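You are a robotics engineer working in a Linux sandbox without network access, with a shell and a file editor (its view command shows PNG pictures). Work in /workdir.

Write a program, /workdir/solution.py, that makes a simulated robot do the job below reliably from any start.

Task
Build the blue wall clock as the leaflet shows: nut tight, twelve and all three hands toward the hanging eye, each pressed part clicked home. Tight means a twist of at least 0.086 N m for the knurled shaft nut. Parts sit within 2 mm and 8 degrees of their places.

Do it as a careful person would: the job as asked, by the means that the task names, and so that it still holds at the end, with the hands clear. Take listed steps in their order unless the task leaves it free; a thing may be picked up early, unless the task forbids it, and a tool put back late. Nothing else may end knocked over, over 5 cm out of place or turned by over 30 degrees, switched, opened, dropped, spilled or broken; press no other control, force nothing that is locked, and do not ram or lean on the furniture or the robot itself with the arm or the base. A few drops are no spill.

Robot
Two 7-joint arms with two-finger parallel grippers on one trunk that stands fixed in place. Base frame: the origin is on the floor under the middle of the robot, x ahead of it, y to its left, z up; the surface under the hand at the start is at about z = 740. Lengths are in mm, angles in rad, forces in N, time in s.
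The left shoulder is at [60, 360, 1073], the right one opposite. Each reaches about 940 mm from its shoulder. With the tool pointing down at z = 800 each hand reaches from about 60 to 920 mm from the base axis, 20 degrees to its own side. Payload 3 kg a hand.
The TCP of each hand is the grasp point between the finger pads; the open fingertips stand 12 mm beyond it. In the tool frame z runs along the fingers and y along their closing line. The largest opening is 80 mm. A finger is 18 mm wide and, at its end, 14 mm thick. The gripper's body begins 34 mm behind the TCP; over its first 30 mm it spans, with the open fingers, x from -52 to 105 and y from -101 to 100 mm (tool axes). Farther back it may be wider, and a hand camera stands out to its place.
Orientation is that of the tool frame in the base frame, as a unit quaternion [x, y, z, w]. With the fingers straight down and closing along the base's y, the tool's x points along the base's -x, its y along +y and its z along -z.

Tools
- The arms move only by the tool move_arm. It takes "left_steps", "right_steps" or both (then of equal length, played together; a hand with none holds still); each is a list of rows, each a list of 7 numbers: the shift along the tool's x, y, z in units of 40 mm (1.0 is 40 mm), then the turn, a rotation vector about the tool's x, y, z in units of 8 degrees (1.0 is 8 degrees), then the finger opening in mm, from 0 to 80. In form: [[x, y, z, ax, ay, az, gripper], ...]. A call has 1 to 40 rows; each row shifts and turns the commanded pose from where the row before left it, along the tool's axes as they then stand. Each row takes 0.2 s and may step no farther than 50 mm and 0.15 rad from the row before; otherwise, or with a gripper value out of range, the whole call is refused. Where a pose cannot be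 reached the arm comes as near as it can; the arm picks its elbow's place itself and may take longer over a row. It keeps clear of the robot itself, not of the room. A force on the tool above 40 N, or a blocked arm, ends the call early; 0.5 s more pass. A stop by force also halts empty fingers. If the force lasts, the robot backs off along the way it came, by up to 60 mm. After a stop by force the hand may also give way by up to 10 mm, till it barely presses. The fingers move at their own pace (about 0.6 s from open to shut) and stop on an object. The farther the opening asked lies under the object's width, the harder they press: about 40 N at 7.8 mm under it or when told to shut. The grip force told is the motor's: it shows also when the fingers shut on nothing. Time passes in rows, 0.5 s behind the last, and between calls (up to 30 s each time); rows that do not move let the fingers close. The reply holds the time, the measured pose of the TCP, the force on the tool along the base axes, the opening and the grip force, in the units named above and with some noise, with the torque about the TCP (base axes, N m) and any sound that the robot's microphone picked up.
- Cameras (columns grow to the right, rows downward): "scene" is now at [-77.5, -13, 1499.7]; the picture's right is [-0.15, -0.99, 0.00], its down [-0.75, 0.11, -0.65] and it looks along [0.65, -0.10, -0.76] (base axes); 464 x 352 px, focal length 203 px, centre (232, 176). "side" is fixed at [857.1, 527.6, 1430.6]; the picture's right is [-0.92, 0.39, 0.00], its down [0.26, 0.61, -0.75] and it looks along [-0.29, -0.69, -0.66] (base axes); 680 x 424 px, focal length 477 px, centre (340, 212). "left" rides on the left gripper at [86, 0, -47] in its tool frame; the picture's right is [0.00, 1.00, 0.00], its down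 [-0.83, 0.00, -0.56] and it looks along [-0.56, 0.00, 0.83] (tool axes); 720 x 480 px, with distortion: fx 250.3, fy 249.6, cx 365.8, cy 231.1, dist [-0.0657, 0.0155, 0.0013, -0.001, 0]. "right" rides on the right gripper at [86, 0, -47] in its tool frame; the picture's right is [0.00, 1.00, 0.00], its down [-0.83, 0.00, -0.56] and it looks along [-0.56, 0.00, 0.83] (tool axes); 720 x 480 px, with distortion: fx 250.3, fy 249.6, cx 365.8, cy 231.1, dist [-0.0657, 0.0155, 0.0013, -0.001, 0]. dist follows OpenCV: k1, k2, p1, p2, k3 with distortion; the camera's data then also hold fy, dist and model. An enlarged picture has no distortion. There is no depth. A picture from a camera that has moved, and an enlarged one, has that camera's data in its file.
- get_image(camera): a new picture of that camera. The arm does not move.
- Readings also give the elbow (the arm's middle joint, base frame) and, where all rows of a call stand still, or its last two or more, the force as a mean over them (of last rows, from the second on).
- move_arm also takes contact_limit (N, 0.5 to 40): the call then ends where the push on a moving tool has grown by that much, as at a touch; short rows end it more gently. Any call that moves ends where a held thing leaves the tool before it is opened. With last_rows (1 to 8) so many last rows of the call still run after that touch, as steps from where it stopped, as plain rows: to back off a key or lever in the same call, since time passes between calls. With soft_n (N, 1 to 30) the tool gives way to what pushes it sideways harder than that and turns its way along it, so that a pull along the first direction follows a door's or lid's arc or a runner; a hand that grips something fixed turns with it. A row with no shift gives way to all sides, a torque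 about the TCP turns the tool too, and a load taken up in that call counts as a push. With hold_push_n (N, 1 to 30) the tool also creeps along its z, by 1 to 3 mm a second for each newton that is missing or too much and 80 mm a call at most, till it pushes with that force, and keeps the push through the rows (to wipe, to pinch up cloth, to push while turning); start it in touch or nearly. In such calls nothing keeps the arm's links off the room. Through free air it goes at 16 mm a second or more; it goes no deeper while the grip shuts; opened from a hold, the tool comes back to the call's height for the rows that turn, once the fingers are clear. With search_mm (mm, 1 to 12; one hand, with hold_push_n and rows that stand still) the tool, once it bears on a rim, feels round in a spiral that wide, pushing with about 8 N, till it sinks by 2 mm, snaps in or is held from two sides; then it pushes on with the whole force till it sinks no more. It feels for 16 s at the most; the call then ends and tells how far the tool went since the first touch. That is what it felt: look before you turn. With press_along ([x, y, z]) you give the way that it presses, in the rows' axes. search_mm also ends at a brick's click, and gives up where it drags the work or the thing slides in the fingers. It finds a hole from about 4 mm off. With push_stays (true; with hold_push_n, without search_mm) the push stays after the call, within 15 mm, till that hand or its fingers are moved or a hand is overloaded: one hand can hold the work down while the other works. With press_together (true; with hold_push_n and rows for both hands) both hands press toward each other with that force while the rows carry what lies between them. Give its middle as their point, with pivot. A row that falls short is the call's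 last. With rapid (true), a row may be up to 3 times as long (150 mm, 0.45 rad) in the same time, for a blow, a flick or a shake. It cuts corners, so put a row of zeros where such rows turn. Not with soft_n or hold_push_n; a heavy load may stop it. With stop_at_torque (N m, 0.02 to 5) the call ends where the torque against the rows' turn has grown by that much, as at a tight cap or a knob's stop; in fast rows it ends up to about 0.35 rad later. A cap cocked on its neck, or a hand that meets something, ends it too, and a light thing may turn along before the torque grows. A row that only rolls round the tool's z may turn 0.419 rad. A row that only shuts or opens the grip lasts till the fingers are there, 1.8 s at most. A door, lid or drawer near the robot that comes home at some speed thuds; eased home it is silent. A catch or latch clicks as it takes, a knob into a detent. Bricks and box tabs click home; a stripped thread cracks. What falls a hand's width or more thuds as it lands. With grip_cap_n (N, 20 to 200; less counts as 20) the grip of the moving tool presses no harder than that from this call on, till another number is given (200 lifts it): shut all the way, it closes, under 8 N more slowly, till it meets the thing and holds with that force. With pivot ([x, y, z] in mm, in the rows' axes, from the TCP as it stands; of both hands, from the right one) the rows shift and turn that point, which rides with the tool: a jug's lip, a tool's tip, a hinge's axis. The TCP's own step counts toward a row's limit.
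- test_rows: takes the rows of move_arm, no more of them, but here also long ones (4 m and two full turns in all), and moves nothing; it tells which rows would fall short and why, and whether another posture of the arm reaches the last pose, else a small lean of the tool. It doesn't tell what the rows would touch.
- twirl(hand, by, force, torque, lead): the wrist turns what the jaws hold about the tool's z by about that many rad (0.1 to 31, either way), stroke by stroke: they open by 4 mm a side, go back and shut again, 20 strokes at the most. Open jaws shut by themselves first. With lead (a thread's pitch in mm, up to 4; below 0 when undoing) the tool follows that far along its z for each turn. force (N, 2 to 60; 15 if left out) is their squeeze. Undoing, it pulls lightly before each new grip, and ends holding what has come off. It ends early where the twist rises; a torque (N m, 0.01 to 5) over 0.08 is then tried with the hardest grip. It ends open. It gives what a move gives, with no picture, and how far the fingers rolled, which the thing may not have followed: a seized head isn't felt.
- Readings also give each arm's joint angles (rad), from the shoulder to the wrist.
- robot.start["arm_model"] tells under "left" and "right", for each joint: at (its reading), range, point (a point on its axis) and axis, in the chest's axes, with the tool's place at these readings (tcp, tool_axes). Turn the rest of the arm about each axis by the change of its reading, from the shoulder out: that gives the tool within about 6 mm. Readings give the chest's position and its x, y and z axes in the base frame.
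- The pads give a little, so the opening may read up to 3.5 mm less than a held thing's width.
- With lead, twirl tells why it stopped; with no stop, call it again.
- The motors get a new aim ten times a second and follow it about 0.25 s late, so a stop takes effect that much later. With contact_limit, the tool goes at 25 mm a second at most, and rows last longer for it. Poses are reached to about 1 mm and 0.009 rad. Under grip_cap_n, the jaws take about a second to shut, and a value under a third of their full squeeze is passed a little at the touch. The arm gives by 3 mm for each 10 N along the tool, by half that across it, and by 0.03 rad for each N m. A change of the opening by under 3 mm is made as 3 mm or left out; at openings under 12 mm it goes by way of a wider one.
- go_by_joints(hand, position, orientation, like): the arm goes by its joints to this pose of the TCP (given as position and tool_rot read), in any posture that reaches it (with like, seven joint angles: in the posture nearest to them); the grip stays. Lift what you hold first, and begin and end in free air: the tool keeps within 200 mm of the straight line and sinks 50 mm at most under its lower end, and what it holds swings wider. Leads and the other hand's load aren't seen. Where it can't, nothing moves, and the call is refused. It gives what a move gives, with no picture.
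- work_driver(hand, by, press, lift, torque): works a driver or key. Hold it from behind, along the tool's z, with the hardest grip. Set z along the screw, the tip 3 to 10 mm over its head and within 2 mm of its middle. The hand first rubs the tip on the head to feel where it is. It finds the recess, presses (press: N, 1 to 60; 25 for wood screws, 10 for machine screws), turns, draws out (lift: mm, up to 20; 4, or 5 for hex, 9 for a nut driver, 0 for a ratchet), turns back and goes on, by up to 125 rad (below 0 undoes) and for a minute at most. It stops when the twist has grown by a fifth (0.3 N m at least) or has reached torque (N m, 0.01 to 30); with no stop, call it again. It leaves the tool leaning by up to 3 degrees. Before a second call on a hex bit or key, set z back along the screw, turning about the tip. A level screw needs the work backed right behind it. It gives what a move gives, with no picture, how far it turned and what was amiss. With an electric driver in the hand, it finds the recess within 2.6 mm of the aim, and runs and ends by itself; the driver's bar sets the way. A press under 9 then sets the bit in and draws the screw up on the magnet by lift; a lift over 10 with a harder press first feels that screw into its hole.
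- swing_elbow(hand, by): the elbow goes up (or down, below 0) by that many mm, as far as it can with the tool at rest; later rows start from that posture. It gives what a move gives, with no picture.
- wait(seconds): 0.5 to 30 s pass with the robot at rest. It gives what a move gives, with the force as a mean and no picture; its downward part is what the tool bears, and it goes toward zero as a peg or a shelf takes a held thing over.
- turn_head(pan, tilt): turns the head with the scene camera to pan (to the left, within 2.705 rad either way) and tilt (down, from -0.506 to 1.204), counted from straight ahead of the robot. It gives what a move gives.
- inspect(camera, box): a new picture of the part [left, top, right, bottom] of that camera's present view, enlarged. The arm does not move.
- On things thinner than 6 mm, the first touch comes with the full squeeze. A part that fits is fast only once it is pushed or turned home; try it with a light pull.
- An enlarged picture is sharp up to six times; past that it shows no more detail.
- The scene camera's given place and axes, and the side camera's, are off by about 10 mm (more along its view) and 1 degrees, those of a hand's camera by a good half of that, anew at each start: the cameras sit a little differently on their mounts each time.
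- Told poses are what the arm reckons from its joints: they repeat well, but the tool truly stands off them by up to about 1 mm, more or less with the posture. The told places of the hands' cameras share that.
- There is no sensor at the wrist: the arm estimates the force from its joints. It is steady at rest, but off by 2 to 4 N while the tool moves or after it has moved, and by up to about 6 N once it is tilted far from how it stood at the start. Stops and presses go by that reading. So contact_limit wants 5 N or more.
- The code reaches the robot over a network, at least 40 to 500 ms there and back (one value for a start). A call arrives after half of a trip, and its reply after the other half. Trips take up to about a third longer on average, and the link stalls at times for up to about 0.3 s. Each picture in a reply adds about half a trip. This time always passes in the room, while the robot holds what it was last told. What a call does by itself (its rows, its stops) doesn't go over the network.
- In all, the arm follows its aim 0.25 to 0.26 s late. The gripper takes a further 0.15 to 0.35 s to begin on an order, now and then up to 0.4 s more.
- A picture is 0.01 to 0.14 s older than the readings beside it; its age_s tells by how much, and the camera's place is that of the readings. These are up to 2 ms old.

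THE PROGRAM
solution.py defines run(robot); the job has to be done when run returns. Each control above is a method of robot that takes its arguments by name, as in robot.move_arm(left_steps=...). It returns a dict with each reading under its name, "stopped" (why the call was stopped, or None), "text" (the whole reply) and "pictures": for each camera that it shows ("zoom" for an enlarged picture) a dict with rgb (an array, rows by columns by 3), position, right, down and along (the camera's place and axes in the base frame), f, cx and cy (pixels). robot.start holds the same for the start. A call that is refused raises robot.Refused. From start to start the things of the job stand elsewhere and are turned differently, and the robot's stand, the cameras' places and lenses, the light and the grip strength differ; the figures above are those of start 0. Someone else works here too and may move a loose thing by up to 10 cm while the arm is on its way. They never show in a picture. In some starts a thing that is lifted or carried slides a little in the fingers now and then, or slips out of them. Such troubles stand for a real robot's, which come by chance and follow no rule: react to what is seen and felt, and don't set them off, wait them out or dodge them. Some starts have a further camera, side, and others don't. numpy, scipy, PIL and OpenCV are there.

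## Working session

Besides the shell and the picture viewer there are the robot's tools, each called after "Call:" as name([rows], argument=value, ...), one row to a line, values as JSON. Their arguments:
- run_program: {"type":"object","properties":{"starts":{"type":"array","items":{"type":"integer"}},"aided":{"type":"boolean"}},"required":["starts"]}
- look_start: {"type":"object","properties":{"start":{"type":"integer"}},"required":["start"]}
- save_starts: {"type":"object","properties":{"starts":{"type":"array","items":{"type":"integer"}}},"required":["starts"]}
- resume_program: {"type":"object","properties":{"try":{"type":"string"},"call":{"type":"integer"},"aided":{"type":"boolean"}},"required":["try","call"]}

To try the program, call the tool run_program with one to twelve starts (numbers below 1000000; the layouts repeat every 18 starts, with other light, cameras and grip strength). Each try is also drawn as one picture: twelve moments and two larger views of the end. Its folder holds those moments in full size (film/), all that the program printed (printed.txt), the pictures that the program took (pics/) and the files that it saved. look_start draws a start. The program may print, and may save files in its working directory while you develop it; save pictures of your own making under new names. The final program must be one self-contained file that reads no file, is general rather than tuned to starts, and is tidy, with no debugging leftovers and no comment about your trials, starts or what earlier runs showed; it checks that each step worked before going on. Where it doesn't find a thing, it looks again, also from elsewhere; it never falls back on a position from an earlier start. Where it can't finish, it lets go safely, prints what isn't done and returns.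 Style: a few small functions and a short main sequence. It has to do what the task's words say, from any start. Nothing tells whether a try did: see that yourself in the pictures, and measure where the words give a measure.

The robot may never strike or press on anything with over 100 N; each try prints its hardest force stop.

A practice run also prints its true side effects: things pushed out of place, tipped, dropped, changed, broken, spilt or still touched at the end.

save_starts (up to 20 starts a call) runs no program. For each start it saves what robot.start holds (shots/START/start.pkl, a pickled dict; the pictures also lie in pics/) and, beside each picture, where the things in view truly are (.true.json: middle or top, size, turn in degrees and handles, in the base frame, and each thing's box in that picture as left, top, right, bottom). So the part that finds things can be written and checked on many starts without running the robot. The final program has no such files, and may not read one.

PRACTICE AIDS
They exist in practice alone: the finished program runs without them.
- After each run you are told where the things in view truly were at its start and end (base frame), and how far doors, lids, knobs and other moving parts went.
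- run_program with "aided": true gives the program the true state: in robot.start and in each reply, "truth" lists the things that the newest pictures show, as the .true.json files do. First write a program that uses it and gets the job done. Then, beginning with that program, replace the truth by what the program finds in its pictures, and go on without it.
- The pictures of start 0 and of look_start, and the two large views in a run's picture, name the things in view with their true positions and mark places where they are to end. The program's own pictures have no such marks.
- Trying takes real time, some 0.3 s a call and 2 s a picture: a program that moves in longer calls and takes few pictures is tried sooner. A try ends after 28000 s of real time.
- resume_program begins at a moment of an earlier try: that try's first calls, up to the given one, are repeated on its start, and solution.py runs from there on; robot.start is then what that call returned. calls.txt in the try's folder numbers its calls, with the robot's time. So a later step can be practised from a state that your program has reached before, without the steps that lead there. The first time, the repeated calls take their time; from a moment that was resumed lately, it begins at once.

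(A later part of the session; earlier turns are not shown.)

```bash
cd /workdir && cat src/e_bench.py
```

```text
# ---------------------------------------------------------------- looking

SURE = 0.45
SURVEY = 'case', 'dial', 'battery', 'rubber', 'brass', 'nut', 'movement', 'long', 'sweep', 'short', 'stud', 'bezel'
LOOKOUTS = (0, 0), (-130, 0), (0, 220), (0, -220), (100, 0)


def see(arm, part, guess, within, turn=5.0, variants=(pose(),), depth=0.0, side=2.0):
    """Looks for a part so many mm and degrees around a guess: its pose, how sure that is, and the sight."""
    sight = arm.view(arm.look(carry(guess, part.outline), within + 5)), part.edges
    step = 2.0 if part.size > 25 and within > 4 else 1.0
    yaws = around(min(turn, part.period / 2), math.degrees(2 * step / part.size))
    turns = [variant @ pose(yaw=yaw) for variant in variants for yaw in yaws]
    m, agree = locate([sight], guess, (within, within, depth), part.slack(side), turns, step, part.patience())
    return unrolled(m) if part.rolls else m, agree, sight


def spot(arm, part, guess, within, turn=5.0):
    """Looks for a loose part, whose height may be in doubt."""
    eye = (arm.tool @ arm.mount)[:3, 3]
    pitch = min(12, (eye[2] - guess[2, 3]) * (2.0 if part.size > 25 else 1.0) / part.size)
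    m, agree, sight = see(arm, part, guess, within, turn, part.variants(guess, eye, part.doubt, pitch))
    if part.vague:
        m, agree = locate([sight], m, (0, 0, 0), part.slack(), [pose(yaw=yaw) for yaw in around(part.period / 2, 1.5)])
    return m, agree, sight


def see_in_hand(arm, part):
    """Finds anew how a part lies in the fingers, in which it may have slid or swung."""
    view = View(arm.look(carry(arm.tool @ arm.grasp, part.outline), 8), np.eye(4), arm.mount, arm.width)
    small = part.size < 20
    slack = 0.1 if small else 1.5, 2, 1.5, part.size / 25, part.size / 25, 2 if part.period else 0
    grasp, agree = fit([(view, part.edges)], arm.grasp, slack, 1.5)
    if agree < SURE + 0.2:
        hinge = pose(*arm.grasp[:3, 3] * small)
        swings = [inv(arm.grasp) @ hinge @ pose(pitch=swing, roll=sag) @ inv(hinge) @ arm.grasp
                  for swing in around(15, 3 if part.size < 60 else 1.5) for sag in around(3 * (part.size > 60), 1.5)]
        start, within = (arm.grasp, (0, 1, 5)) if small else (pose(z=5) @ arm.grasp, (4, 1, 10))
        slid, better = locate([(view, part.edges)], start, within, slack, swings)
        if better > max(SURE, agree) + 0.15:
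            grasp, agree = slid, better
    if agree > SURE - 0.1:
        arm.grasp = grasp


def overlook(arm, part, m, yaw):
    """Brings the camera over a part at a pose, the tool at this yaw."""
    points = carry(m, part.outline)
    centre = (points.min(0) + points.max(0)) / 2
    radius = norm(points - centre, axis=1).max()
    arm.travel(arm.near(raised(tool_down(centre, yaw), 55 + 0.75 * radius) @ pose(x=0.3 * radius - 62)))


def sight_up(arm, part, guess, tool):
    """Finds a part exactly, looking from above and then from just over a pose of the tool."""
    straight = lambda m: m if lean_of(m) > 6 else level(m)
    overlook(arm, part, guess, yaw_of(tool))
    first, agree, above = spot(arm, part, guess, 8)
    if agree > SURE:
        turn = wrap(yaw_of(first) - yaw_of(guess)) * bool(part.period)
        near = pose(*first[:3, 3], np.clip(turn, -25, 25)) @ pose(*-guess[:3, 3]) @ tool
        arm.travel(raised(near, 24 + part.doubt / 4), 0)
        second, agree, beside = see(arm, part, first, 1, 0, part.variants(first, above[0].eye, 3 + part.doubt / 3, 1.5))
        if agree > SURE - 0.15:
            met = pose(*meet([above[0].eye, beside[0].eye], [first[:3, 3], second[:3, 3]]) - second[:3, 3]) @ second
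            m = max((fit([above, beside], start, part.slack(), 1) for start in (met, second)), key=lambda pair: pair[1])[0]
            return straight(unrolled(m) if part.rolls else m)
    raise Missing('it is not where it was')


def seek(arm, part, near, free=lambda point: True):
    """Looks for a part from one lookout after another, first near a point; free tells where it can be."""
    best, strictness = (0, None, None), 0.2 * bool(part.patience())
    for offset in LOOKOUTS:
        centre = near + (*offset, 0)
        arm.travel(arm.near(tool_down((*centre[:2], TABLE + 270), 0) @ pose(pitch=15), 640))
        for radius in (130, 330):
            view = arm.view(arm.look([centre], radius))
            found = [(score / (1 + (norm(m[:3, 3] - near) / 400) ** 2), m)
                     for score, m in likely_poses(view, part, centre, radius) if free(m[:2, 3])]
            for _, guess in sorted(found, key=lambda pair: -pair[0])[:4]:
                m, agree, _ = spot(arm, part, guess, 14 if part.size > 60 else 6, 12 if part.vague or part.patches[1:] else 180)
                if agree > best[0] and free(m[:2, 3]):
                    best = agree, m, view
                if best[0] > SURE + 0.15 + max(0, strictness):
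                    part.view = best[2]
                    return best[1]
                strictness -= 0.02
    if best[0] < SURE:
        raise Stuck(f'the {part.name} is not to be seen')
    part.view = best[2]
    return best[1]


def screened(part, tool, obstacles):
    """Whether something stands between a small part and the camera of a hand that is just over it."""
    x, y, z = ((obstacles - part.pose[:3, 3]) @ tool[:3, :3]).T
    return part.size < 60 and ((abs(y) < 6) & (x > 2) & (-z > 0.8 * x)).any()


def examine(arm, part, obstacles):
    """Looks at a fallen part from its side, which tells which way up it lies."""
    sides = [tool_down((*part.pose[:2, 3], TABLE + 42), yaw_of(part.pose) + turn) @ pose(x=30) for turn in range(0, 360, 45)]
    cost = lambda m: arm.effort(m) + HINDERED * screened(part, m, obstacles) + 200 * abs(m[:3, 0] @ part.pose[:3, 1])
    for tool in sorted(sides, key=cost)[:3]:
        with contextlib.suppress(Missing):
            if cost(tool) < OUT_OF_REACH and part.doubt:
                part.pose, part.doubt = sight_up(arm, part, part.pose, tool), 0


def clutter(part, tool, grip):
    """How mottled the picture is where the fingers come down and close."""
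    ways = np.outer((-1, 1), np.arange(grip.width / 2 + 3, grip.opening / 2 + 16, 2)).flat
    points = carry(tool, list(itertools.product(around(10, 2), ways, [grip.pose[2, 3]])))
    logs = np.log(part.view.sample(part.view.pixels(points)[None])[0] + 6)
    return (logs - 0.7 * logs[:, 1:2]).std(0).sum()


# ---------------------------------------------------------------- the bench

SHIFTS = sorted(itertools.product(range(-120, 31, 10), range(-120, 121, 10)), key=norm)

# An arm takes a part, which lies at first, with a grip; the placer's tool ends at last.
Plan = collections.namedtuple('Plan', 'cost arm grip first placer last', defaults=(None, None))


def cost_of(plan):
    return plan.cost


def best_plan(takings, part, frame):
    """The easiest way to take a part to its seat in a clock at this pose."""
    def onward(plan):
        placer, grip = plan.arm, plan.grip
        while grip.then:
            placer, grip = placer.other, grip.then
        ends = [m @ grip.pose for m in part.ways_in(frame)] if grip.fits else [placer.stand_by()]
        last = min(ends, key=placer.effort)
        return plan._replace(cost=plan.cost + placer.effort(last), placer=placer, last=last)

    return min(map(onward, takings), key=cost_of)


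class Bench:
    """The arms, the parts, and the clock as far as it is built."""

    def __init__(self, robot):
        self.arms = [Arm(robot, 'left'), Arm(robot, 'right')]
        self.arms[1].other, self.arms[0].other = self.arms
        self.parts = kit()
        self.case, self.movement, _, _, self.dial, *_, self.bezel = self.parts
        self.case.inside = True
        self.built = [self.case]
        self.above = None       # the working arm's last sight of the clock from above

    def use(self, arm):
        """One arm works at a time; the other waits aside."""
        if arm is not self.arm:
            self.arm.park()
            self.above = None
        self.arm = arm
        return arm

    def loose(self):
        return [part for part in self.parts if not part.inside]

    def others(self, part):
        for other in self.built[1:]:
            other.pose = self.seat(other)
        return [other for other in self.parts if other is not part]

    def mark(self):
        """The part that the clock is found by."""
        return self.dial if self.dial.inside else self.movement if self.movement.home else self.case

    def seat(self, part):
        return self.case.pose @ part.seat

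    def survey(self):
        for arm in self.arms[::-1]:
            if not any(arm.calibrate() for _ in range(3)):
                raise Stuck(f'the {arm.side} camera does not show its fingers')
        self.arms[1].park()
        near, known = (620, 60), []
        for part in sorted(self.parts, key=lambda part: SURVEY.index(part.name.split()[0])):
            free = lambda point: all(other.distance(point) > 6 for other in known)
            part.pose = part.source = seek(self.arm, part, np.r_[near, TABLE + part.rest], free)
            part.stand = pose(*part.pose[:2, 3], TABLE + 19, yaw_of(part.pose)) if part.rest > 12 else None
            near = part.pose[:2, 3]
            known.append(part)

    def find_again(self, part):
        """Seeks a part that has been moved or has fallen, be it into the clock."""
        alike = [other for other in self.others(part) if other.size < 60 and other is not self.movement
                 and (not other.inside or other.edges is part.edges or other.tight)]
        taken = [carry(self.case.pose, (0, EYE, 0))[:2], *(other.pose[:2, 3] for other in alike)]
        if part.size < 20:
            taken += list(carry(self.bezel.pose, self.bezel.outline)[:, :2])
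        part.doubt, part.astray = 22, True
        part.pose = seek(self.arm, part, np.r_[part.pose[:2, 3], TABLE + 20],
                         lambda point: norm(np.subtract(taken, point), axis=1).min() > 6)
        if any(grip.then for grip in part.grips):
            examine(self.arm, part, self.obstacles(part))

    def see_clock(self, within, turn=5.0, turned=0.0, earlier=None):
        """Finds the clock anew from where the camera is, with the help of an earlier sight; returns its own."""
        mark = self.mark()
        m, agree, sight = see(self.arm, mark, self.seat(mark) @ pose(yaw=turned), within, turn)
        if agree > SURE - 0.1:
            self.case.pose = (fit([earlier, sight], m, mark.slack(), 1)[0] if earlier else m) @ inv(mark.seat)
            return sight

    def find_clock(self, yaw):
        """Looks down on the clock, the tool at this yaw to it, and seeks it if it has been moved."""
        mark = self.mark()
        for _ in range(3):
            overlook(self.arm, mark, self.seat(mark), yaw_of(self.case.pose) + yaw)
            self.above = self.see_clock(8)
            if self.above:
                return
            self.case.pose = seek(self.arm, mark, self.seat(mark)[:3, 3]) @ inv(mark.seat)
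        raise Stuck('the clock is not to be seen')

    def obstacles(self, part):
        """Points on the other parts and on the posts that parts stand on."""
        things = [(other.pose, other.outline) for other in self.others(part)]
        things += [(other.stand, circle(6, 0, n=8, at=(0, y))) for other in self.parts if other.stand is not None
                   for y in {0, 0.7 * other.size * other.tight}]
        if part is not self.movement:
            things.append((self.movement.pose, line((0, 0, 17), (0, 0, 38))))
        if part.size < 60:
            things.append((self.case.pose, circle(62.1, FACE + 20 if self.dial.inside else 23, n=130)))
        return np.vstack([carry(m, points[:, :3]) for m, points in things])

    def takings(self, part):
        """For each arm and grip, the easiest way to take a part."""
        obstacles = self.obstacles(part)

        def taking(arm, grip, first):
            tool = part.grip_at(first, grip)
            x, y, z = carry(inv(tool), obstacles).T
            hit = (abs(x) < 10.5) & (abs(y) > grip.width / 2) & (abs(y) < grip.opening / 2 + 16) & (z < TIP - 1.5)
            faults = hit.any() + sum((norm((tool - m)[:2, 3]) < 6) * (tool[:3, 1] @ m[:3, 1]) ** 8 / 2 for m in part.missed)
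            cost = arm.effort(tool) + grip.opening + 8 * (arm is not self.arm) + 20 * slant_of(first @ grip.pose)
            if part.astray:
                skew = abs(tool[:3, 1] @ first[:3, 2])
                faults += sum(map(int, (screened(part, tool, obstacles), skew > 0.3, slant_of(tool) > 15)))
                cost += 250 * clutter(part, tool, grip) + 200 * skew
            return Plan(cost + HINDERED * faults, arm, grip, first)

        return [min((taking(arm, grip, part.pose @ twin) for twin in part.twins), key=cost_of)
                for arm, grip in itertools.product(self.arms, part.fit_grips())]

    def hemmed_in(self, part):
        return all(plan.cost > HINDERED for plan in self.takings(part))

    def has_room(self, part, m):
        """Whether a part could lie at a pose, clear of the clock, the loose parts, and the boards and stands."""
        points = carry(m, part.outline)[:, :2]
        things = [(other.pose, other.margin) for other in [self.case, *self.loose()] if other is not part]
        things += [(other.stand, other.margin) for other in self.parts if other.stand is not None]
        return all(norm(points - at[:2, 3], axis=1).min() > margin + 8 for at, margin in things)

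    def free_place(self, part):
        """Where the hand in the fingers can be laid down: on the mat, near where the movement or the bezel lay."""
        for shift, near in itertools.product(SHIFTS, (self.movement, self.bezel)):
            places = [pose(*near.source[:2, 3] + shift, TABLE + 1.4, yaw) @ pose(y=-20) for yaw in range(0, 360, 45)]
            for m in sorted(places, key=lambda m: self.arm.effort(m @ inv(self.arm.grasp))):
                if self.has_room(part, m) and self.arm.effort(m @ inv(self.arm.grasp)) < OUT_OF_REACH:
                    return m
        raise Stuck(f'there is no room to lay the {part.name} down')
```

```bash
cd /workdir && cat src/f_steps.py
```

```text
# ---------------------------------------------------------------- the steps

WEIGHT_ON_NUT = 10


def holding(arm, part, m):
    """The pose of the tool that brings the part in its fingers to a pose."""
    tool = m @ inv(arm.grasp)
    return tool if part.size > 25 and 1.2 < slant_of(tool) < 45 else upright(tool, m[:3, 3])


def grab(bench, part, plan, deeper=0.0):
    """Takes a part in the fingers where it lies."""
    arm, grip = bench.use(plan.arm), plan.grip
    arm.opening = float(grip.opening)
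    seen = sight_up(arm, part, plan.first, part.grip_at(plan.first, grip))
    part.pose = min((seen @ twin for twin in part.twins), key=lambda m: angle_between(m, plan.first))
    if grip not in part.fit_grips() or angle_between(part.pose, plan.first) > 25:
        raise Trouble('it lies otherwise than thought')
    goal = raised(part.grip_at(part.pose, grip), -deeper)
    foot = carry(part.pose, part.outline)[:, 2].min()
    arm.move(raised(goal, 13))
    arm.settle(raised(goal, 13))
    arm.lower(arm.tool[2, 3] - goal[2, 3], 3, 8)
    if arm.tool[2, 3] > max(goal[2, 3] + 3.5, foot + TIP + 2):
        raise Trouble('the fingers do not get down beside it')
    if arm.force[2] > 6:
        arm.ease()
    arm.take(part, grip)


def room_needed(bench, part, takings):
    """The least shift of the clock after which an arm can bring a part into it."""
    def serves(frame, reach):
        plan = best_plan(takings, part, frame)
        return plan.cost < OUT_OF_REACH and plan.placer.span(plan.last) < reach

    if not serves(bench.case.pose, REACH - 10):
        for reach, shift in itertools.product((REACH - 35, REACH - 15), SHIFTS):
            if bench.has_room(bench.case, pose(*shift) @ bench.case.pose) and serves(pose(*shift) @ bench.case.pose, reach):
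                return pose(*shift)


def draw_nearer(bench, shift):
    """Slides the clock over the mat, held by its wall."""
    bench.find_clock(-yaw_of(bench.case.pose))
    handle = bench.dial if bench.dial.inside else bench.case
    handle.pose = bench.seat(handle)
    plan = best_plan(bench.takings(handle), handle, shift @ bench.case.pose)
    grab(bench, handle, plan)
    plan.arm.move(shift @ plan.arm.tool, step=6, contact_limit=15)
    bench.case.pose = level(plan.arm.tool @ plan.arm.grasp) @ inv(handle.seat)
    plan.arm.release()


def draw_out(bench, part):
    """Draws a fallen part a little way into the open, under the shut fingertips."""
    points, obstacles, way = carry(part.pose, part.outline), bench.obstacles(part), 16 + part.size / 2
    obstacles = obstacles[obstacles[:, 2] > points[:, 2].min() + 2]

    def cost(arm, tool):
        gaps = cdist((points + way * tool[:3, 0])[:, :2], obstacles[:, :2]).min(1)
        return arm.effort(tool) + arm.effort(tool @ pose(x=way)) + HINDERED * np.exp(-gaps / 12).mean()

    tools = [tool_down((*part.pose[:2, 3], TABLE + 75), yaw) @ pose(x=4) for yaw in range(0, 360, 30)]
    arm, tool = min(itertools.product(bench.arms, tools), key=lambda pair: cost(*pair))
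    bench.use(arm).opening = 0.0
    arm.travel(tool)
    arm.lower(tool[2, 3] - TIP - points[:, 2].min(), 3)
    arm.move(arm.tool @ pose(x=way), step=3, hold_push_n=5)
    arm.ease()
    arm.lift(35)


def pick(bench, part):
    if not part.fit_grips():
        raise Trouble('it lies so that it cannot be taken')
    shift = room_needed(bench, part, bench.takings(part))
    if shift is not None:
        draw_nearer(bench, shift)
    plan = best_plan(bench.takings(part), part, bench.case.pose)
    arm = bench.use(plan.arm)
    if part.size < 60 and not plan.grip.then:
        bench.find_clock(yaw_of(plan.last) - yaw_of(bench.case.pose))
    part.missed.append(part.grip_at(plan.first, plan.grip))
    grab(bench, part, plan, min(1.0, 0.5 * (len(part.missed) - 1)))
    part.source, part.doubt, part.home, part.sounds = part.pose, 0, False, []
    see_in_hand(arm, part)
    arm.lift(9, step=3)
    part.missed.pop()


def lay_down(arm, part, m):
    """Lays the part in the fingers down at a pose."""
    arm.travel(raised(holding(arm, part, m), 20))
    arm.lower(21)
    part.pose = m
    arm.release()


def hand_over(bench, part):
    """Holds a part out sideways for the other hand to take."""
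    giver, taker, grip = bench.arm, bench.arm.other, bench.arm.hold.then
    giver.travel(giver.stand_by())
    giver.move(tool_down(MEETING, yaw_of(giver.tool)) @ pose(pitch=-90))
    part.pose = min((giver.tool @ giver.grasp @ twin for twin in part.twins),
                    key=lambda m: (m @ grip.pose)[:3, 1] @ giver.tool[:3, 1])
    taker.opening = float(grip.opening)
    taker.travel(taker.stand_by())
    try:
        taker.move(back(part.pose @ grip.pose, 90), back(part.pose @ grip.pose, 20))
        taker.settle(back(part.pose @ grip.pose, 9))
        taker.move(back(part.pose @ grip.pose, -1.5 * (grip.fits and not grip.then)), step=1.5, contact_limit=6)
        taker.take(part, grip)
        giver.grasp, bench.arm, bench.above = None, taker, None
    finally:
        idle = bench.arm.other
        idle.grip(24)
        for arm in (idle, bench.arm):
            arm.move(back(arm.tool, 60), arm.stand_by())
            arm.unwind()


def bring_over(bench, part, fresh):
    """Carries a part low to a hair over its seat, and returns that seat in the clock's frame."""
    arm = bench.arm
    seat = inv(bench.case.pose) @ min(part.ways_in(bench.case.pose), key=lambda m: arm.effort(m @ inv(arm.grasp)))
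    over = lambda height: holding(arm, part, raised(bench.case.pose @ seat, height))
    if part.size > 60 or not fresh:
        bench.find_clock(yaw_of(over(0)) - yaw_of(bench.case.pose))
        see_in_hand(arm, part)
    clear = TABLE + 54 + max(TIP, arm.grasp[2, 3])
    arm.travel(over(max(part.hover + 6, clear - over(0)[2, 3])), clear)
    if part.size < 60 and not bench.see_clock(1, 0, earlier=bench.above) and (fresh or not part.rolls):
        raise Trouble('the clock is not where it was')
    see_in_hand(arm, part)
    arm.move(over(part.hover))
    arm.settle(over(part.hover), arm.grasp[:3, 3])
    return seat


def turn_to_twelve(bench, part):
    """Turns a hand that is on its shaft after the clock, which gives way a little while the shaft is felt for."""
    arm = bench.arm
    if bench.see_clock(4, 15):
        arm.move(arm.tool @ pose(yaw=wrap(yaw_of(arm.tool @ arm.grasp) - yaw_of(bench.case.pose))))


def insert(bench, part, fresh):
    """Brings the part in the fingers to its seat, feels for the way in, and lets it go."""
    arm = bench.arm
    seat = bring_over(bench, part, fresh)
    height = lambda: (arm.tool @ arm.grasp - bench.case.pose @ seat)[2, 3]
    arm.sounds = part.sounds = []
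    if not part.tight:
        arm.lower(part.hover + 1.5)
    if height() > part.rim:
        arm.stay(1, hold_push_n=8, search_mm=3)
    if height() > part.rim + part.soft and not arm.sounds:
        see_in_hand(arm, part)
        if height() > part.rim + part.soft:
            raise Trouble('it did not go in')
    if part.tight:
        turn_to_twelve(bench, part)
        arm.press(part.clicks)
    part.pose = arm.tool @ arm.grasp
    arm.release()
    part.inside, part.home = True, len(part.sounds) >= max(1, part.clicks) and part.sounds[-1] != 'pop'


def push_home(bench, part):
    """Presses on a part with the fingertips; one that does not click is only touched down."""
    point, opening = part.push
    options = [(arm, part.seat @ raised(tool_down(point, yaw), TIP)) for arm in bench.arms for yaw in (90, -90)]
    arm, tool = min(options, key=lambda o: o[0].effort(bench.case.pose @ o[1]) + 8 * (o[0] is not bench.arm))
    bench.use(arm).opening = float(opening)
    bench.find_clock(yaw_of(tool))
    arm.travel(raised(bench.case.pose @ tool, 25), 0)
    arm.settle(raised(bench.case.pose @ tool, 13))
    arm.sounds = []
    arm.lower(15)
    if part.clicks:
        arm.press(max(1, part.clicks - len(part.sounds)))
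    arm.ease()
    arm.lift(35)
    part.sounds = part.sounds + arm.sounds
    part.home = bool(part.sounds) and arm.sounds[-1:] != ['pop']


def screw_down(bench, nut):
    """Turns the nut, pressing so that the clock stays, till the hardest grip slips down it or the clock gives way."""
    arm = bench.arm
    for _ in range(14):
        start = arm.pointing_down(carry(bench.seat(nut), (0, 0, 14.8)), 150 * arm.hand - 50)
        arm.opening = 28.0
        arm.travel(raised(start, 3), 0)
        arm.settle(start)
        arm.grip(0, grip_cap_n=200)
        arm.stay(0.8, hold_push_n=WEIGHT_ON_NUT)
        if abs(arm.width - nut.grips[0].width) > 2:
            raise Missing('the fingers did not close on it')
        heading, nut.home = yaw_of(bench.case.pose), True
        for _ in range(4):
            height = arm.tool[2, 3]
            if not arm.play([(0, 0, 0, 0, 0, 75 / 8 / 5)] * 5, hold_push_n=WEIGHT_ON_NUT):
                raise Trouble('the wrist has stopped')
            if not bench.see_clock(3, 40, -35):
                raise Trouble('the dial is not seen')
            if height - arm.tool[2, 3] > 1.2 or wrap(heading - yaw_of(bench.case.pose)) > 12:
                return arm.release(12)
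        arm.ease()
        arm.grip(28)
    raise Trouble('it does not get tight')


def height_in_seat(bench, part):
    """Looks how far over its seat a part lies, if need be once more from above; infinite if it is not seen there."""
    for again in (False, True):
        if again or not bench.see_clock(4):
            bench.find_clock(yaw_of(bench.arm.tool) - yaw_of(bench.case.pose))
        seat = bench.seat(part)
        m, agree, _ = see(bench.arm, part, raised(seat, part.rim / 2), 1, 25 if part.tight else 5,
                          depth=2 + part.rim / 2, side=0.3)
        x, y, z = (inv(seat) @ m)[:3, 3]
        turn = wrap(yaw_of(m) - yaw_of(seat), part.period or 1)
        if agree > SURE + (-0.1 if part.clicks else 0.1) and math.hypot(x, y) < 2.5 and abs(turn) < 6:
            part.pose = m
            return z
    return math.inf


def check(bench, part):
    height = height_in_seat(bench, part)
    if height == math.inf:
        raise Missing('it is not seen in its seat')
    return height


def fasten(bench, part):
    """Makes a part fast that has been put into its place."""
    if part.name == 'nut':
        check(bench, part)
        screw_down(bench, part)
        if check(bench, part) > 2.3:
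            raise Trouble('it is not down yet')
    elif part.clicks:
        check(bench, part)
        if not part.home:
            push_home(bench, part)
            if not part.home:
                raise Trouble('it has not clicked')
            check(bench, part)
    elif height_in_seat(bench, part) > 1.2:
        push_home(bench, part)
        if check(bench, part) > 4:
            part.inside = False
            raise Trouble('it hangs on the shaft')


def recover(bench, part, troubles):
    """Gets clear after a step has failed, and finds out where the part is."""
    arm, afresh = bench.arm, len(troubles) % 3 == 0
    over_seat = lambda: norm((part.pose - bench.seat(part))[:2, 3]) < 3 and part is not bench.dial
    arm.read(arm.robot.wait(seconds=0.6))
    if arm.holds():
        arm.ease()
        arm.lift(30)
        if afresh:
            lay_down(arm, part, part.source)
        return
    slipped = arm.grasp is not None
    if slipped:
        part.pose = arm.tool @ arm.grasp
    arm.release()
    if slipped and over_seat():
        part.inside = True
    elif slipped or afresh or isinstance(troubles[-1], Missing) or part.astray and not part.inside:
        bench.find_again(part)
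        for _ in range(2):
            if part.drags and not over_seat() and bench.hemmed_in(part):
                draw_out(bench, part)
                bench.find_again(part)
        part.inside = over_seat() and bool(part.home or part.sounds)


def advance(bench, part):
    """Brings a part into its place, or a stage nearer to it."""
    fresh = not bench.arm.holds()
    if fresh:
        pick(bench, part)
    if bench.arm.hold.then:
        hand_over(bench, part)
    elif bench.arm.hold.fits:
        insert(bench, part, fresh)
    else:
        lay_down(bench.arm, part, bench.free_place(part))


def build_in(bench, part):
    """Puts a part into the clock and makes it fast; a step that fails is tried again."""
    troubles = []
    while len(troubles) < 11:
        try:
            if troubles:
                recover(bench, part, troubles)
            while not part.inside:
                advance(bench, part)
            fasten(bench, part)
            return bench.built.append(part)
        except Trouble as trouble:
            print(f'{part.name}: {trouble}')
            troubles.append(trouble)
    raise Stuck(f'the {part.name} is not fast in its place')


def withdraw(bench):
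    """Lays down what is still in the fingers and takes the hand away."""
    with contextlib.suppress(Trouble):
        if bench.arm.holds():
            bench.arm.lift(30)
            lay_down(bench.arm, bench.loose()[0], bench.loose()[0].source)
    with contextlib.suppress(Trouble):
        bench.arm.release()
        bench.arm.park()


def run(robot):
    bench = Bench(robot)
    try:
        bench.survey()
        for part in bench.loose():
            build_in(bench, part)
        print('The clock is built.')
    except (Trouble, Stuck, robot.Refused) as reason:
        print(f'Stopped: {reason}. Not done:', ', '.join(part.name for part in bench.parts if part not in bench.built))
    withdraw(bench)
```

```bash
cd /workdir && cat src/d_arm.py src/c_parts.py
```

```text
# ---------------------------------------------------------------- the arms

CAMERA = pose(86.2, 0, -47.4, pitch=-34.27) @ pose(yaw=90)
REACH = 790.0
CRAMPED = 302.0
HINDERED = 2000
OUT_OF_REACH = 50000
TIP = 12.0
MEETING = 430.0, 0.0, TABLE + 180


class Arm:
    """One arm with its hand camera; grasp is the pose of what it holds, in the tool's frame."""

    def __init__(self, robot, side):
        self.robot, self.side = robot, side
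        self.hand = 1 if side == 'left' else -1
        self.shoulder = np.array([60.0, 360.0 * self.hand])
        self.other = None
        self.lens = robot.start['pictures'][side]
        self.mount = CAMERA
        self.posture = list(robot.start[f'{side}_joint angles'])
        self.aside = tool_down((420, 520 * self.hand, TABLE + 340), 0)
        self.opening = 80.0
        self.sounds = []
        self.grasp, self.hold, self.held_width = None, None, 0.0
        self.read(robot.start)

    def hear(self, reply):
        self.sounds += re.findall('snap|click|pop', ' '.join(re.findall('heard.*', reply['text'])))
        return reply

    def read(self, reply):
        get = lambda name: np.array(reply[f'{self.side}_{name}'], float)
        self.tool = pose(*get('position'))
        self.tool[:3, :3] = Rotation.from_quat(get('tool_rot')).as_matrix()
        self.force, self.width = get('force'), float(get('gripper_width'))
        return self.hear(reply)

    def play(self, rows, **options):
        """Tells whether the rows ran to their end."""
        rows = [[*map(float, row), self.opening] for row in rows]
        reply = self.read(self.robot.move_arm(**{f'{self.side}_steps': rows}, **options))
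        if self.grasp is not None and (not self.holds() or 'left the tool' in reply['text']):
            raise Missing('it has left the fingers')
        return not reply['stopped']

    def move(self, *goals, step=40.0, **options):
        """Moves through the goals in rows of at most a step; tells whether it went all the way."""
        rows = []
        for here, goal in zip((self.tool, *goals), goals):
            shift = goal[:3, 3] - here[:3, 3]
            turn = Rotation.from_matrix(here[:3, :3].T @ goal[:3, :3]).as_rotvec()
            n = max(1, math.ceil(norm(shift) / step), math.ceil(norm(turn) / 0.14))
            for k in range(n):
                axes = here[:3, :3] @ Rotation.from_rotvec(turn * k / n).as_matrix()
                rows.append(np.r_[shift @ axes / n / 40, np.degrees(turn) / n / 8])
        return all(self.play(rows[first:first + 40], **options) for first in range(0, len(rows), 40))

    def stay(self, seconds, **options):
        self.play(np.zeros((round(seconds / 0.2), 6)), **options)

    def lift(self, height, step=25.0):
        self.move(raised(self.tool, height), step=step)

    def lower(self, depth, step=1.5, limit=6):
        """Goes down till it touches something."""
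        return not self.move(raised(self.tool, -depth), step=step, contact_limit=limit)

    def span(self, m):
        return norm(m[:2, 3] - self.shoulder)

    def twist(self, m):
        """The wrist's angle at a pose of the tool; the arms are mirror images."""
        return wrap(self.hand * (yaw_of(m) - bearing(m[:3, 3], self.shoulder)) + 45) - 45

    def pointing_down(self, point, twist):
        return tool_down(point, self.hand * twist + bearing(point, self.shoulder))

    def effort(self, m):
        """How awkward a pose of the tool is; it should not lean to the side where the hand is long."""
        twist, span = self.twist(m), self.span(m)
        strain = 0.02 * span + max(0, span - 740, 3 * (CRAMPED - 15 - span)) + 0.1 * abs(twist) + 150 * (m[2, 0] < -0.1)
        return strain + OUT_OF_REACH * (not (250 < span < REACH and -205 < twist < 115))

    def near(self, m, reach=REACH - 15):
        """The pose nearest to this one that is well within reach."""
        return pose(*(m[:2, 3] - self.shoulder) * (np.clip(self.span(m), CRAMPED, reach) / self.span(m) - 1)) @ m

    def travel(self, goal, height=TABLE + 100):
        """Goes up, across and down to a goal, turning the wrist the way it has room."""
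        height = max(height, min(self.tool[2, 3], goal[2, 3]))
        ends = [np.r_[m[:2, 3], max(height, m[2, 3]), self.twist(m)] for m in (self.tool, goal)]
        way = [self.near(self.pointing_down(p[:3], p[3]), REACH) for p in np.linspace(*ends, 4)]
        if norm(ends[0] - ends[1]) < 60:
            way = [way[0], way[-1]]
        if not self.move(*way[int(self.tool[2, 3] > height - 1):], goal, step=45) or norm((self.tool - goal)[:3, 3]) > 15:
            self.unwind()
            raise Trouble(f'the {self.side} arm did not get through')

    def park(self):
        self.travel(self.aside, TABLE + 220)

    def unwind(self):
        """Goes aside by the joints, back into the posture that the arm began in."""
        self.lift(max(0.0, MEETING[2] - self.tool[2, 3]))
        with contextlib.suppress(self.robot.Refused):
            self.read(self.robot.go_by_joints(hand=self.side, position=self.aside[:3, 3].tolist(),
                                              orientation=[0, 1, 0, 0], like=self.posture))

    def stand_by(self):
        """The pose from which the hand meets the other."""
        return tool_down(np.add(MEETING, (0, 170 * self.hand, 0)), -90 * self.hand)

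    def settle(self, goal, point=(0, 0, 0)):
        """Corrects till a point of the tool is where it would be at the goal."""
        for _ in range(3):
            miss = carry(goal, point) - carry(self.tool, point)
            if np.abs(miss).max() < 0.6:
                break
            self.move(pose(*0.8 * miss * (np.abs(miss) > 0.5)) @ self.tool)

    def grip(self, opening, **options):
        self.opening = min(80.0, float(opening))
        self.stay(0.6 if opening else 1.0, **options)

    def take(self, part, grip):
        """Shuts the fingers on a part."""
        self.grip(grip.shut, grip_cap_n=part.squeeze)
        self.stay(0.6)
        tolerance = 0.8 + 0.07 * grip.width
        if not -tolerance - part.soft < self.width - grip.width < tolerance:
            raise Trouble('the fingers did not close on it')
        self.grasp, self.hold, self.held_width = inv(self.tool) @ part.pose, grip, self.width

    def holds(self):
        return self.grasp is not None and -max(0.6, 0.6 * self.held_width) < self.width - self.held_width < 2.5

    def press(self, clicks):
        """Presses down ever harder, giving way sideways, till so many clicks are heard or the arm stops."""
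        inward = (self.shoulder - self.tool[:2, 3]) / self.span(self.tool)
        for _ in range(9):
            depth = 2.3 if self.force[2] < 31 else 7.0
            give = 0.15 * self.force[:2] + 0.12 * depth * inward
            if len(self.sounds) >= clicks or not self.move(pose(*give, -depth) @ self.tool, step=2.5):
                break

    def ease(self):
        """Takes the load off the tool."""
        self.stay(0.2)
        for _ in range(3):
            if self.force[2] > 4:
                self.move(pose(*0.15 * self.force[:2], 0.3 * self.force[2]) @ self.tool, step=4)

    def release(self, gap=6.0):
        self.grasp = None
        self.ease()
        self.grip(self.width + gap)
        self.lift(35)

    def look(self, points, margin):
        """An enlarged picture of some points and so many mm around them."""
        q = carry(inv(self.tool @ self.mount), points)
        slopes = q[:, :2] / q[:, 2:].clip(20)
        k1, k2 = self.lens['dist'][:2]
        r2 = (slopes ** 2).sum(1, keepdims=True).clip(0, 3)
        uv = self.lens['f'] * slopes * (1 + k1 * r2 + k2 * r2 ** 2) + [self.lens['cx'], self.lens['cy']]
        low, high = uv.min(0).clip(0, [720, 480]), uv.max(0).clip(0, [720, 480])
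        half = (high - low) / 2 + margin * self.lens['f'] / q[:, 2].clip(20).mean()
        half = np.array([1.5, 1.0]) * np.clip(max(half / [1.5, 1.0]), 30, 240)
        centre = ((low + high) / 2).clip(half, [720, 480] - half)
        return self.picture(np.r_[centre - half, centre + half])

    def picture(self, box=(0, 0, 720, 480)):
        zoom = self.hear(self.robot.inspect(camera=self.side, box=[round(v) for v in box]))['pictures']['zoom']
        axes = Rotation.from_matrix(np.c_[zoom['right'], zoom['down'], zoom['along']]).as_matrix()
        self.tool = self.tool.copy()
        self.tool[:3, :3] = axes @ CAMERA[:3, :3].T
        return zoom

    def view(self, picture):
        return View(picture, self.tool, self.mount, self.width)

    def calibrate(self):
        """Finds the camera's true place on the hand from pictures of the fingers."""
        sights = []
        for opening in (16, 50, 80):
            self.grip(opening)
            self.stay(0.2)
            picture = self.picture([250 - opening, 250 - opening / 8, 470 + opening, 420 + opening * 0.7])
            sights.append((View(picture, np.eye(4), CAMERA), fingers(self.width)))
        rough, _ = locate(sights[1:2], np.eye(4), (14, 14, 18), (3, 3, 3, 0.5, 0.5, 0.5), step=2)
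        found, agree = fit(sights, rough, (3, 3, 3, 1, 1, 1), 1.5)
        self.mount = inv(found) @ CAMERA
        return agree > 0.6


# ---------------------------------------------------------------- the kit

TABLE = 740.0
FACE = 25.7

FLIP = pose(pitch=180)


@dataclasses.dataclass(eq=False)
class Grip:
    pose: np.ndarray        # of the tool, in the part's frame
    opening: float
    width: float
    leans: tuple = (0, 45)  # it serves for a part that leans by so much
    then: object = None     # the grip with which the other hand takes the part over
    fits: bool = True       # whether the part can be built in with it
    shut: float = 0.0       # the opening asked while it holds


def grips(places, opening, width, **rest):
    """Grips at places (x, y, z, yaw of the tool), each with the hand either way round."""
    return [Grip(tool_down(place[:3], place[3] + turn), opening, width, **rest) for place in places for turn in (0, 180)]


def stud_grips():
    """A fallen stud goes from hand to hand, held by head and pin in turn."""
    by_head = grips([(0, -4.5, 9.15, 90)], 22, 8.9, leans=(0, 12))
    by_pin = [Grip(FLIP @ tool_down((0, 0, 15.8), 0), 14, 1.7, (150, 181), grip) for grip in by_head]
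    across = [Grip(pose(pitch=-80) @ tool_down((6.5, 0, 8.5), 180), 20, 8.9, (12, 150), grip) for grip in by_pin]
    return by_head + by_pin + across


def hand_grips(hub, blade):
    """A hand that lies on its face is taken over by its blade and laid down the right way up."""
    by_hub = grips([(0, 0, 10.6, 90)], 24, hub)
    by_blade = grips([(0, 22.5, 7.6, 90)], 20, blade, fits=False, shut=max(0.0, blade - 1.1))
    return by_hub + [Grip(FLIP @ first.pose, 24, hub, (135, 181), then) for first, then in zip(by_hub, by_blade)]


def on_wall(radius, z, angles):
    return [(*carry(pose(yaw=angle), (radius, 0, z)), angle + 90) for angle in angles]


@dataclasses.dataclass(eq=False)
class Part:
    name: str
    edges: object
    patches: list
    rest: float             # height of its origin over the table where it lies ready
    top: float              # height of its patches over its origin
    grips: list
    seat: np.ndarray        # its pose in the finished clock's case
    hover: float = 0.0      # so far over its seat it is clear of everything
    rim: float = 0.0        # no higher over its seat it has entered
    push: tuple = ()        # where on it the fingertips press it home, and their opening
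    period: int = 360       # turned by so much it is the same; 0 if it is round
    vague: bool = False     # little of it shows how it is turned
    margin: float = 58.0    # the room that it, or what it lies on, takes on the table
    squeeze: float = 200.0
    soft: float = 0.0       # the fingers may squash it by so much more than usual
    tight: bool = False     # it is felt into its seat and pressed home in the fingers
    clicks: int = 1
    rolls: bool = False
    drags: bool = True      # it can be drawn along under the fingertips
    lies: tuple = tuple(leans(14))  # how else than level it may come to lie
    doubt: float = 0.0      # it may lie so much higher or lower than thought, and then also aslant
    view: View = None       # the picture that it was found in
    pose: np.ndarray = None
    source: np.ndarray = None
    stand: np.ndarray = None
    astray: bool = False    # it has fallen or been moved, and may lie among other things
    inside: bool = False
    home: bool = False
    sounds: list = dataclasses.field(default_factory=list)
    missed: list = dataclasses.field(default_factory=list)  # the tool's poses that failed to take it

    def __post_init__(self):
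        self.outline = self.edges(np.array([0.0, -1.0, 300.0]))[:, :3]
        self.size = norm(self.outline[:, :2], axis=1).max()
        self.twins = [pose(yaw=angle) for angle in range(0, 360, self.period or 15)]

    def distance(self, point):
        """How far beside the part a point lies."""
        hull = cv2.convexHull(carry(self.pose, self.outline)[:, :2].astype(np.float32))
        return -cv2.pointPolygonTest(hull, (float(point[0]), float(point[1])), True)

    def ways_in(self, frame):
        """The poses in which it is right in a clock at this pose."""
        return [frame @ self.seat @ twin for twin in self.twins[:1 if self.seat[:2, 3].any() else None]]

    def grip_at(self, m, grip):
        """The tool's pose for a grip; a small round part is taken from straight above even if it leans."""
        return m @ grip.pose if self.period else upright(m @ grip.pose, m[:3, 3])

    def fit_grips(self):
        """The grips that serve for it as it lies."""
        return [grip for grip in self.grips if grip.leans[0] <= lean_of(self.pose) < grip.leans[1]]

    def variants(self, m, eye, depth, pitch):
        """How it may lie otherwise than at a pose: higher or lower along a line of sight, or aslant."""
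        ray = carry(inv(m), eye) / (eye[2] - m[2, 3])
        lies = [pose()] + [inv(m) @ level(m) @ lie for lie in (pose(), *self.lies) if self.doubt]
        return [pose(*rise * ray) @ lie for rise in around(depth, pitch) if m[2, 3] + rise > TABLE - 5 for lie in lies]

    def patience(self):
        return 3 * len(self.lies) if self.doubt > 10 else 0

    def slack(self, side=2.0):
        """How far a fit may move it: along x, y and z, and about these."""
        spread, tilt = self.doubt / 5, 5 * bool(self.doubt)
        return side + spread, side + spread, 1.5 + spread, tilt, tilt, max(tilt, 2 * bool(self.period))


def kit():
    """The parts in the leaflet's order."""
    ring = dict(rest=19.5, period=0, clicks=0, lies=leans(18, 36))
    washer = dict(ring, top=1, squeeze=20)
    slants = [end @ pose(pitch=slant) for end in (pose(), pose(-16.1, yaw=180)) for slant in range(-30, 31, 10)]
    hand = dict(rest=21.2, top=-0.6, rim=2.4, tight=True,
                lies=leans(14) + [pose(roll=-3.5) @ FLIP, pose(pitch=90), pose(pitch=-90)])
    fallen = [pose(yaw=way, pitch=lean) for lean in (49, 90, 135) for way in range(0, 360, 20)] + [FLIP]
    return [
        Part('case', case_edges, [Patch(BROWN, 64)], 0, 14, grips(on_wall(65, 25, (0, -90, 180)), 18, 4.4), np.eye(4),
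             margin=90),
        Part('movement', movement_edges,
             [Patch(BLACK, 27), Patch(WHITE, 4, 0, (0, 21), (0, 33)), Patch(WHITE, 3, 0, (21, -4)),
              Patch(WHITE, 2.5, 0, (-21.5, -3))], 0, 17, grips([(0, 0, 30, 0), (0, 0, 30, 90)], 24, 6.7),
             pose(z=4.3), hover=11, rim=3.5, push=((0, 0, 17.5), 13), margin=45, drags=False),
        Part('battery', battery_edges, [Patch(LEAF, 6, 0, (-19, 0), (3, 0)), Patch(BRASS, 6.5, 0, (16.5, 0))], 11, 3,
             grips([(15.5, 0, 9, 0), (-15.5, 0, 9, 0)], 24, 12.9) + grips([(0, 3, 11, 90), (0, -3, 11, 90)], 62, 49),
             pose(0, -18.2, 12.6), hover=20, rim=14.5, push=((0, -2.3, 7), 0), margin=30, rolls=True,
             drags=False, lies=slants, doubt=6, astray=True),
        Part('rubber washer', rubber_edges, [Patch(SCARLET, 10.5, 4.5)], grips=grips([(0, 0, 6.5, 0)], 30, 20.7),
             seat=pose(z=21.8), hover=22, rim=9, soft=3, push=((0, 0, 1.7), 11), **washer),
        Part('dial', dial_edges, [Patch(BLUE, 62)], 14, 8,
             grips(on_wall(62.9, 21.25, [a for a in range(0, 360, 30) if a % 90]), 14, 1.2), pose(z=FACE),
             hover=19, rim=2.5, push=((0, 0, 0), 14), margin=66, clicks=0, drags=False),
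        Part('brass washer', brass_edges, [Patch(SHINY, 9.5, 4.5)], grips=grips([(0, 0, 7.1, 0)], 30, 18.6),
             seat=pose(z=FACE + 0.2), hover=18, rim=5.9, push=((0, 0, 1.2), 11), **washer),
        Part('nut', nut_edges, [Patch(WHITE, 8.5, 4.3)], top=5, grips=grips([(0, 0, 10, 0)], 28, 16.3),
             seat=pose(z=FACE + 0.8), hover=17.5, rim=6.3, **ring),
        *(Part(f'stud at {hour}', stud_edges, [Patch(SHINY, 4.5)], 24.15, 2.85, stud_grips(),
               pose(yaw=-30 * hour) @ pose(0, 51.05, FACE + 2.85), hover=8, rim=3.3, push=((0, -4.5, 2.85), 0), period=0,
               lies=fallen)
          for hour in (12, 3, 6, 9)),
        Part('short hand', short_edges, [Patch(WHITE, 3.5, 0, (0, 7), (0, 28)), Patch(WHITE, 6, 2.5)],
             grips=hand_grips(10.4, 6.9), seat=pose(z=FACE + 9.2), hover=11.5, push=((0, 0, 1.1), 7.5), **hand),
        Part('long hand', long_edges, [Patch(WHITE, 2.6, 0, (0, 7), (0, 46)), Patch(WHITE, 5.3, 2)],
             grips=hand_grips(8.9, 5.1), seat=pose(z=FACE + 12.5), hover=8.5, push=((0, 0, 1.1), 5.5), **hand),
        Part('sweep hand', sweep_edges, [Patch(SCARLET, 1.3, 0, (0, 6), (0, 48)), Patch(SCARLET, 4.3)],
             grips=hand_grips(7.4, 0.6), seat=pose(z=FACE + 16.7), hover=5, push=((0, 0, 1.9), 0), **hand),
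        Part('bezel', bezel_edges, [Patch(BRASS, 67, 60)], 0.5, 12, [Grip(tool_down((78.5, 0, 15), 180), 20, 7.4)],
             pose(z=FACE + 9.2), hover=15, rim=5, push=((0, 0, 13), 60), period=180, margin=84, clicks=2,
             vague=True, lies=leans(14, 28))]
```

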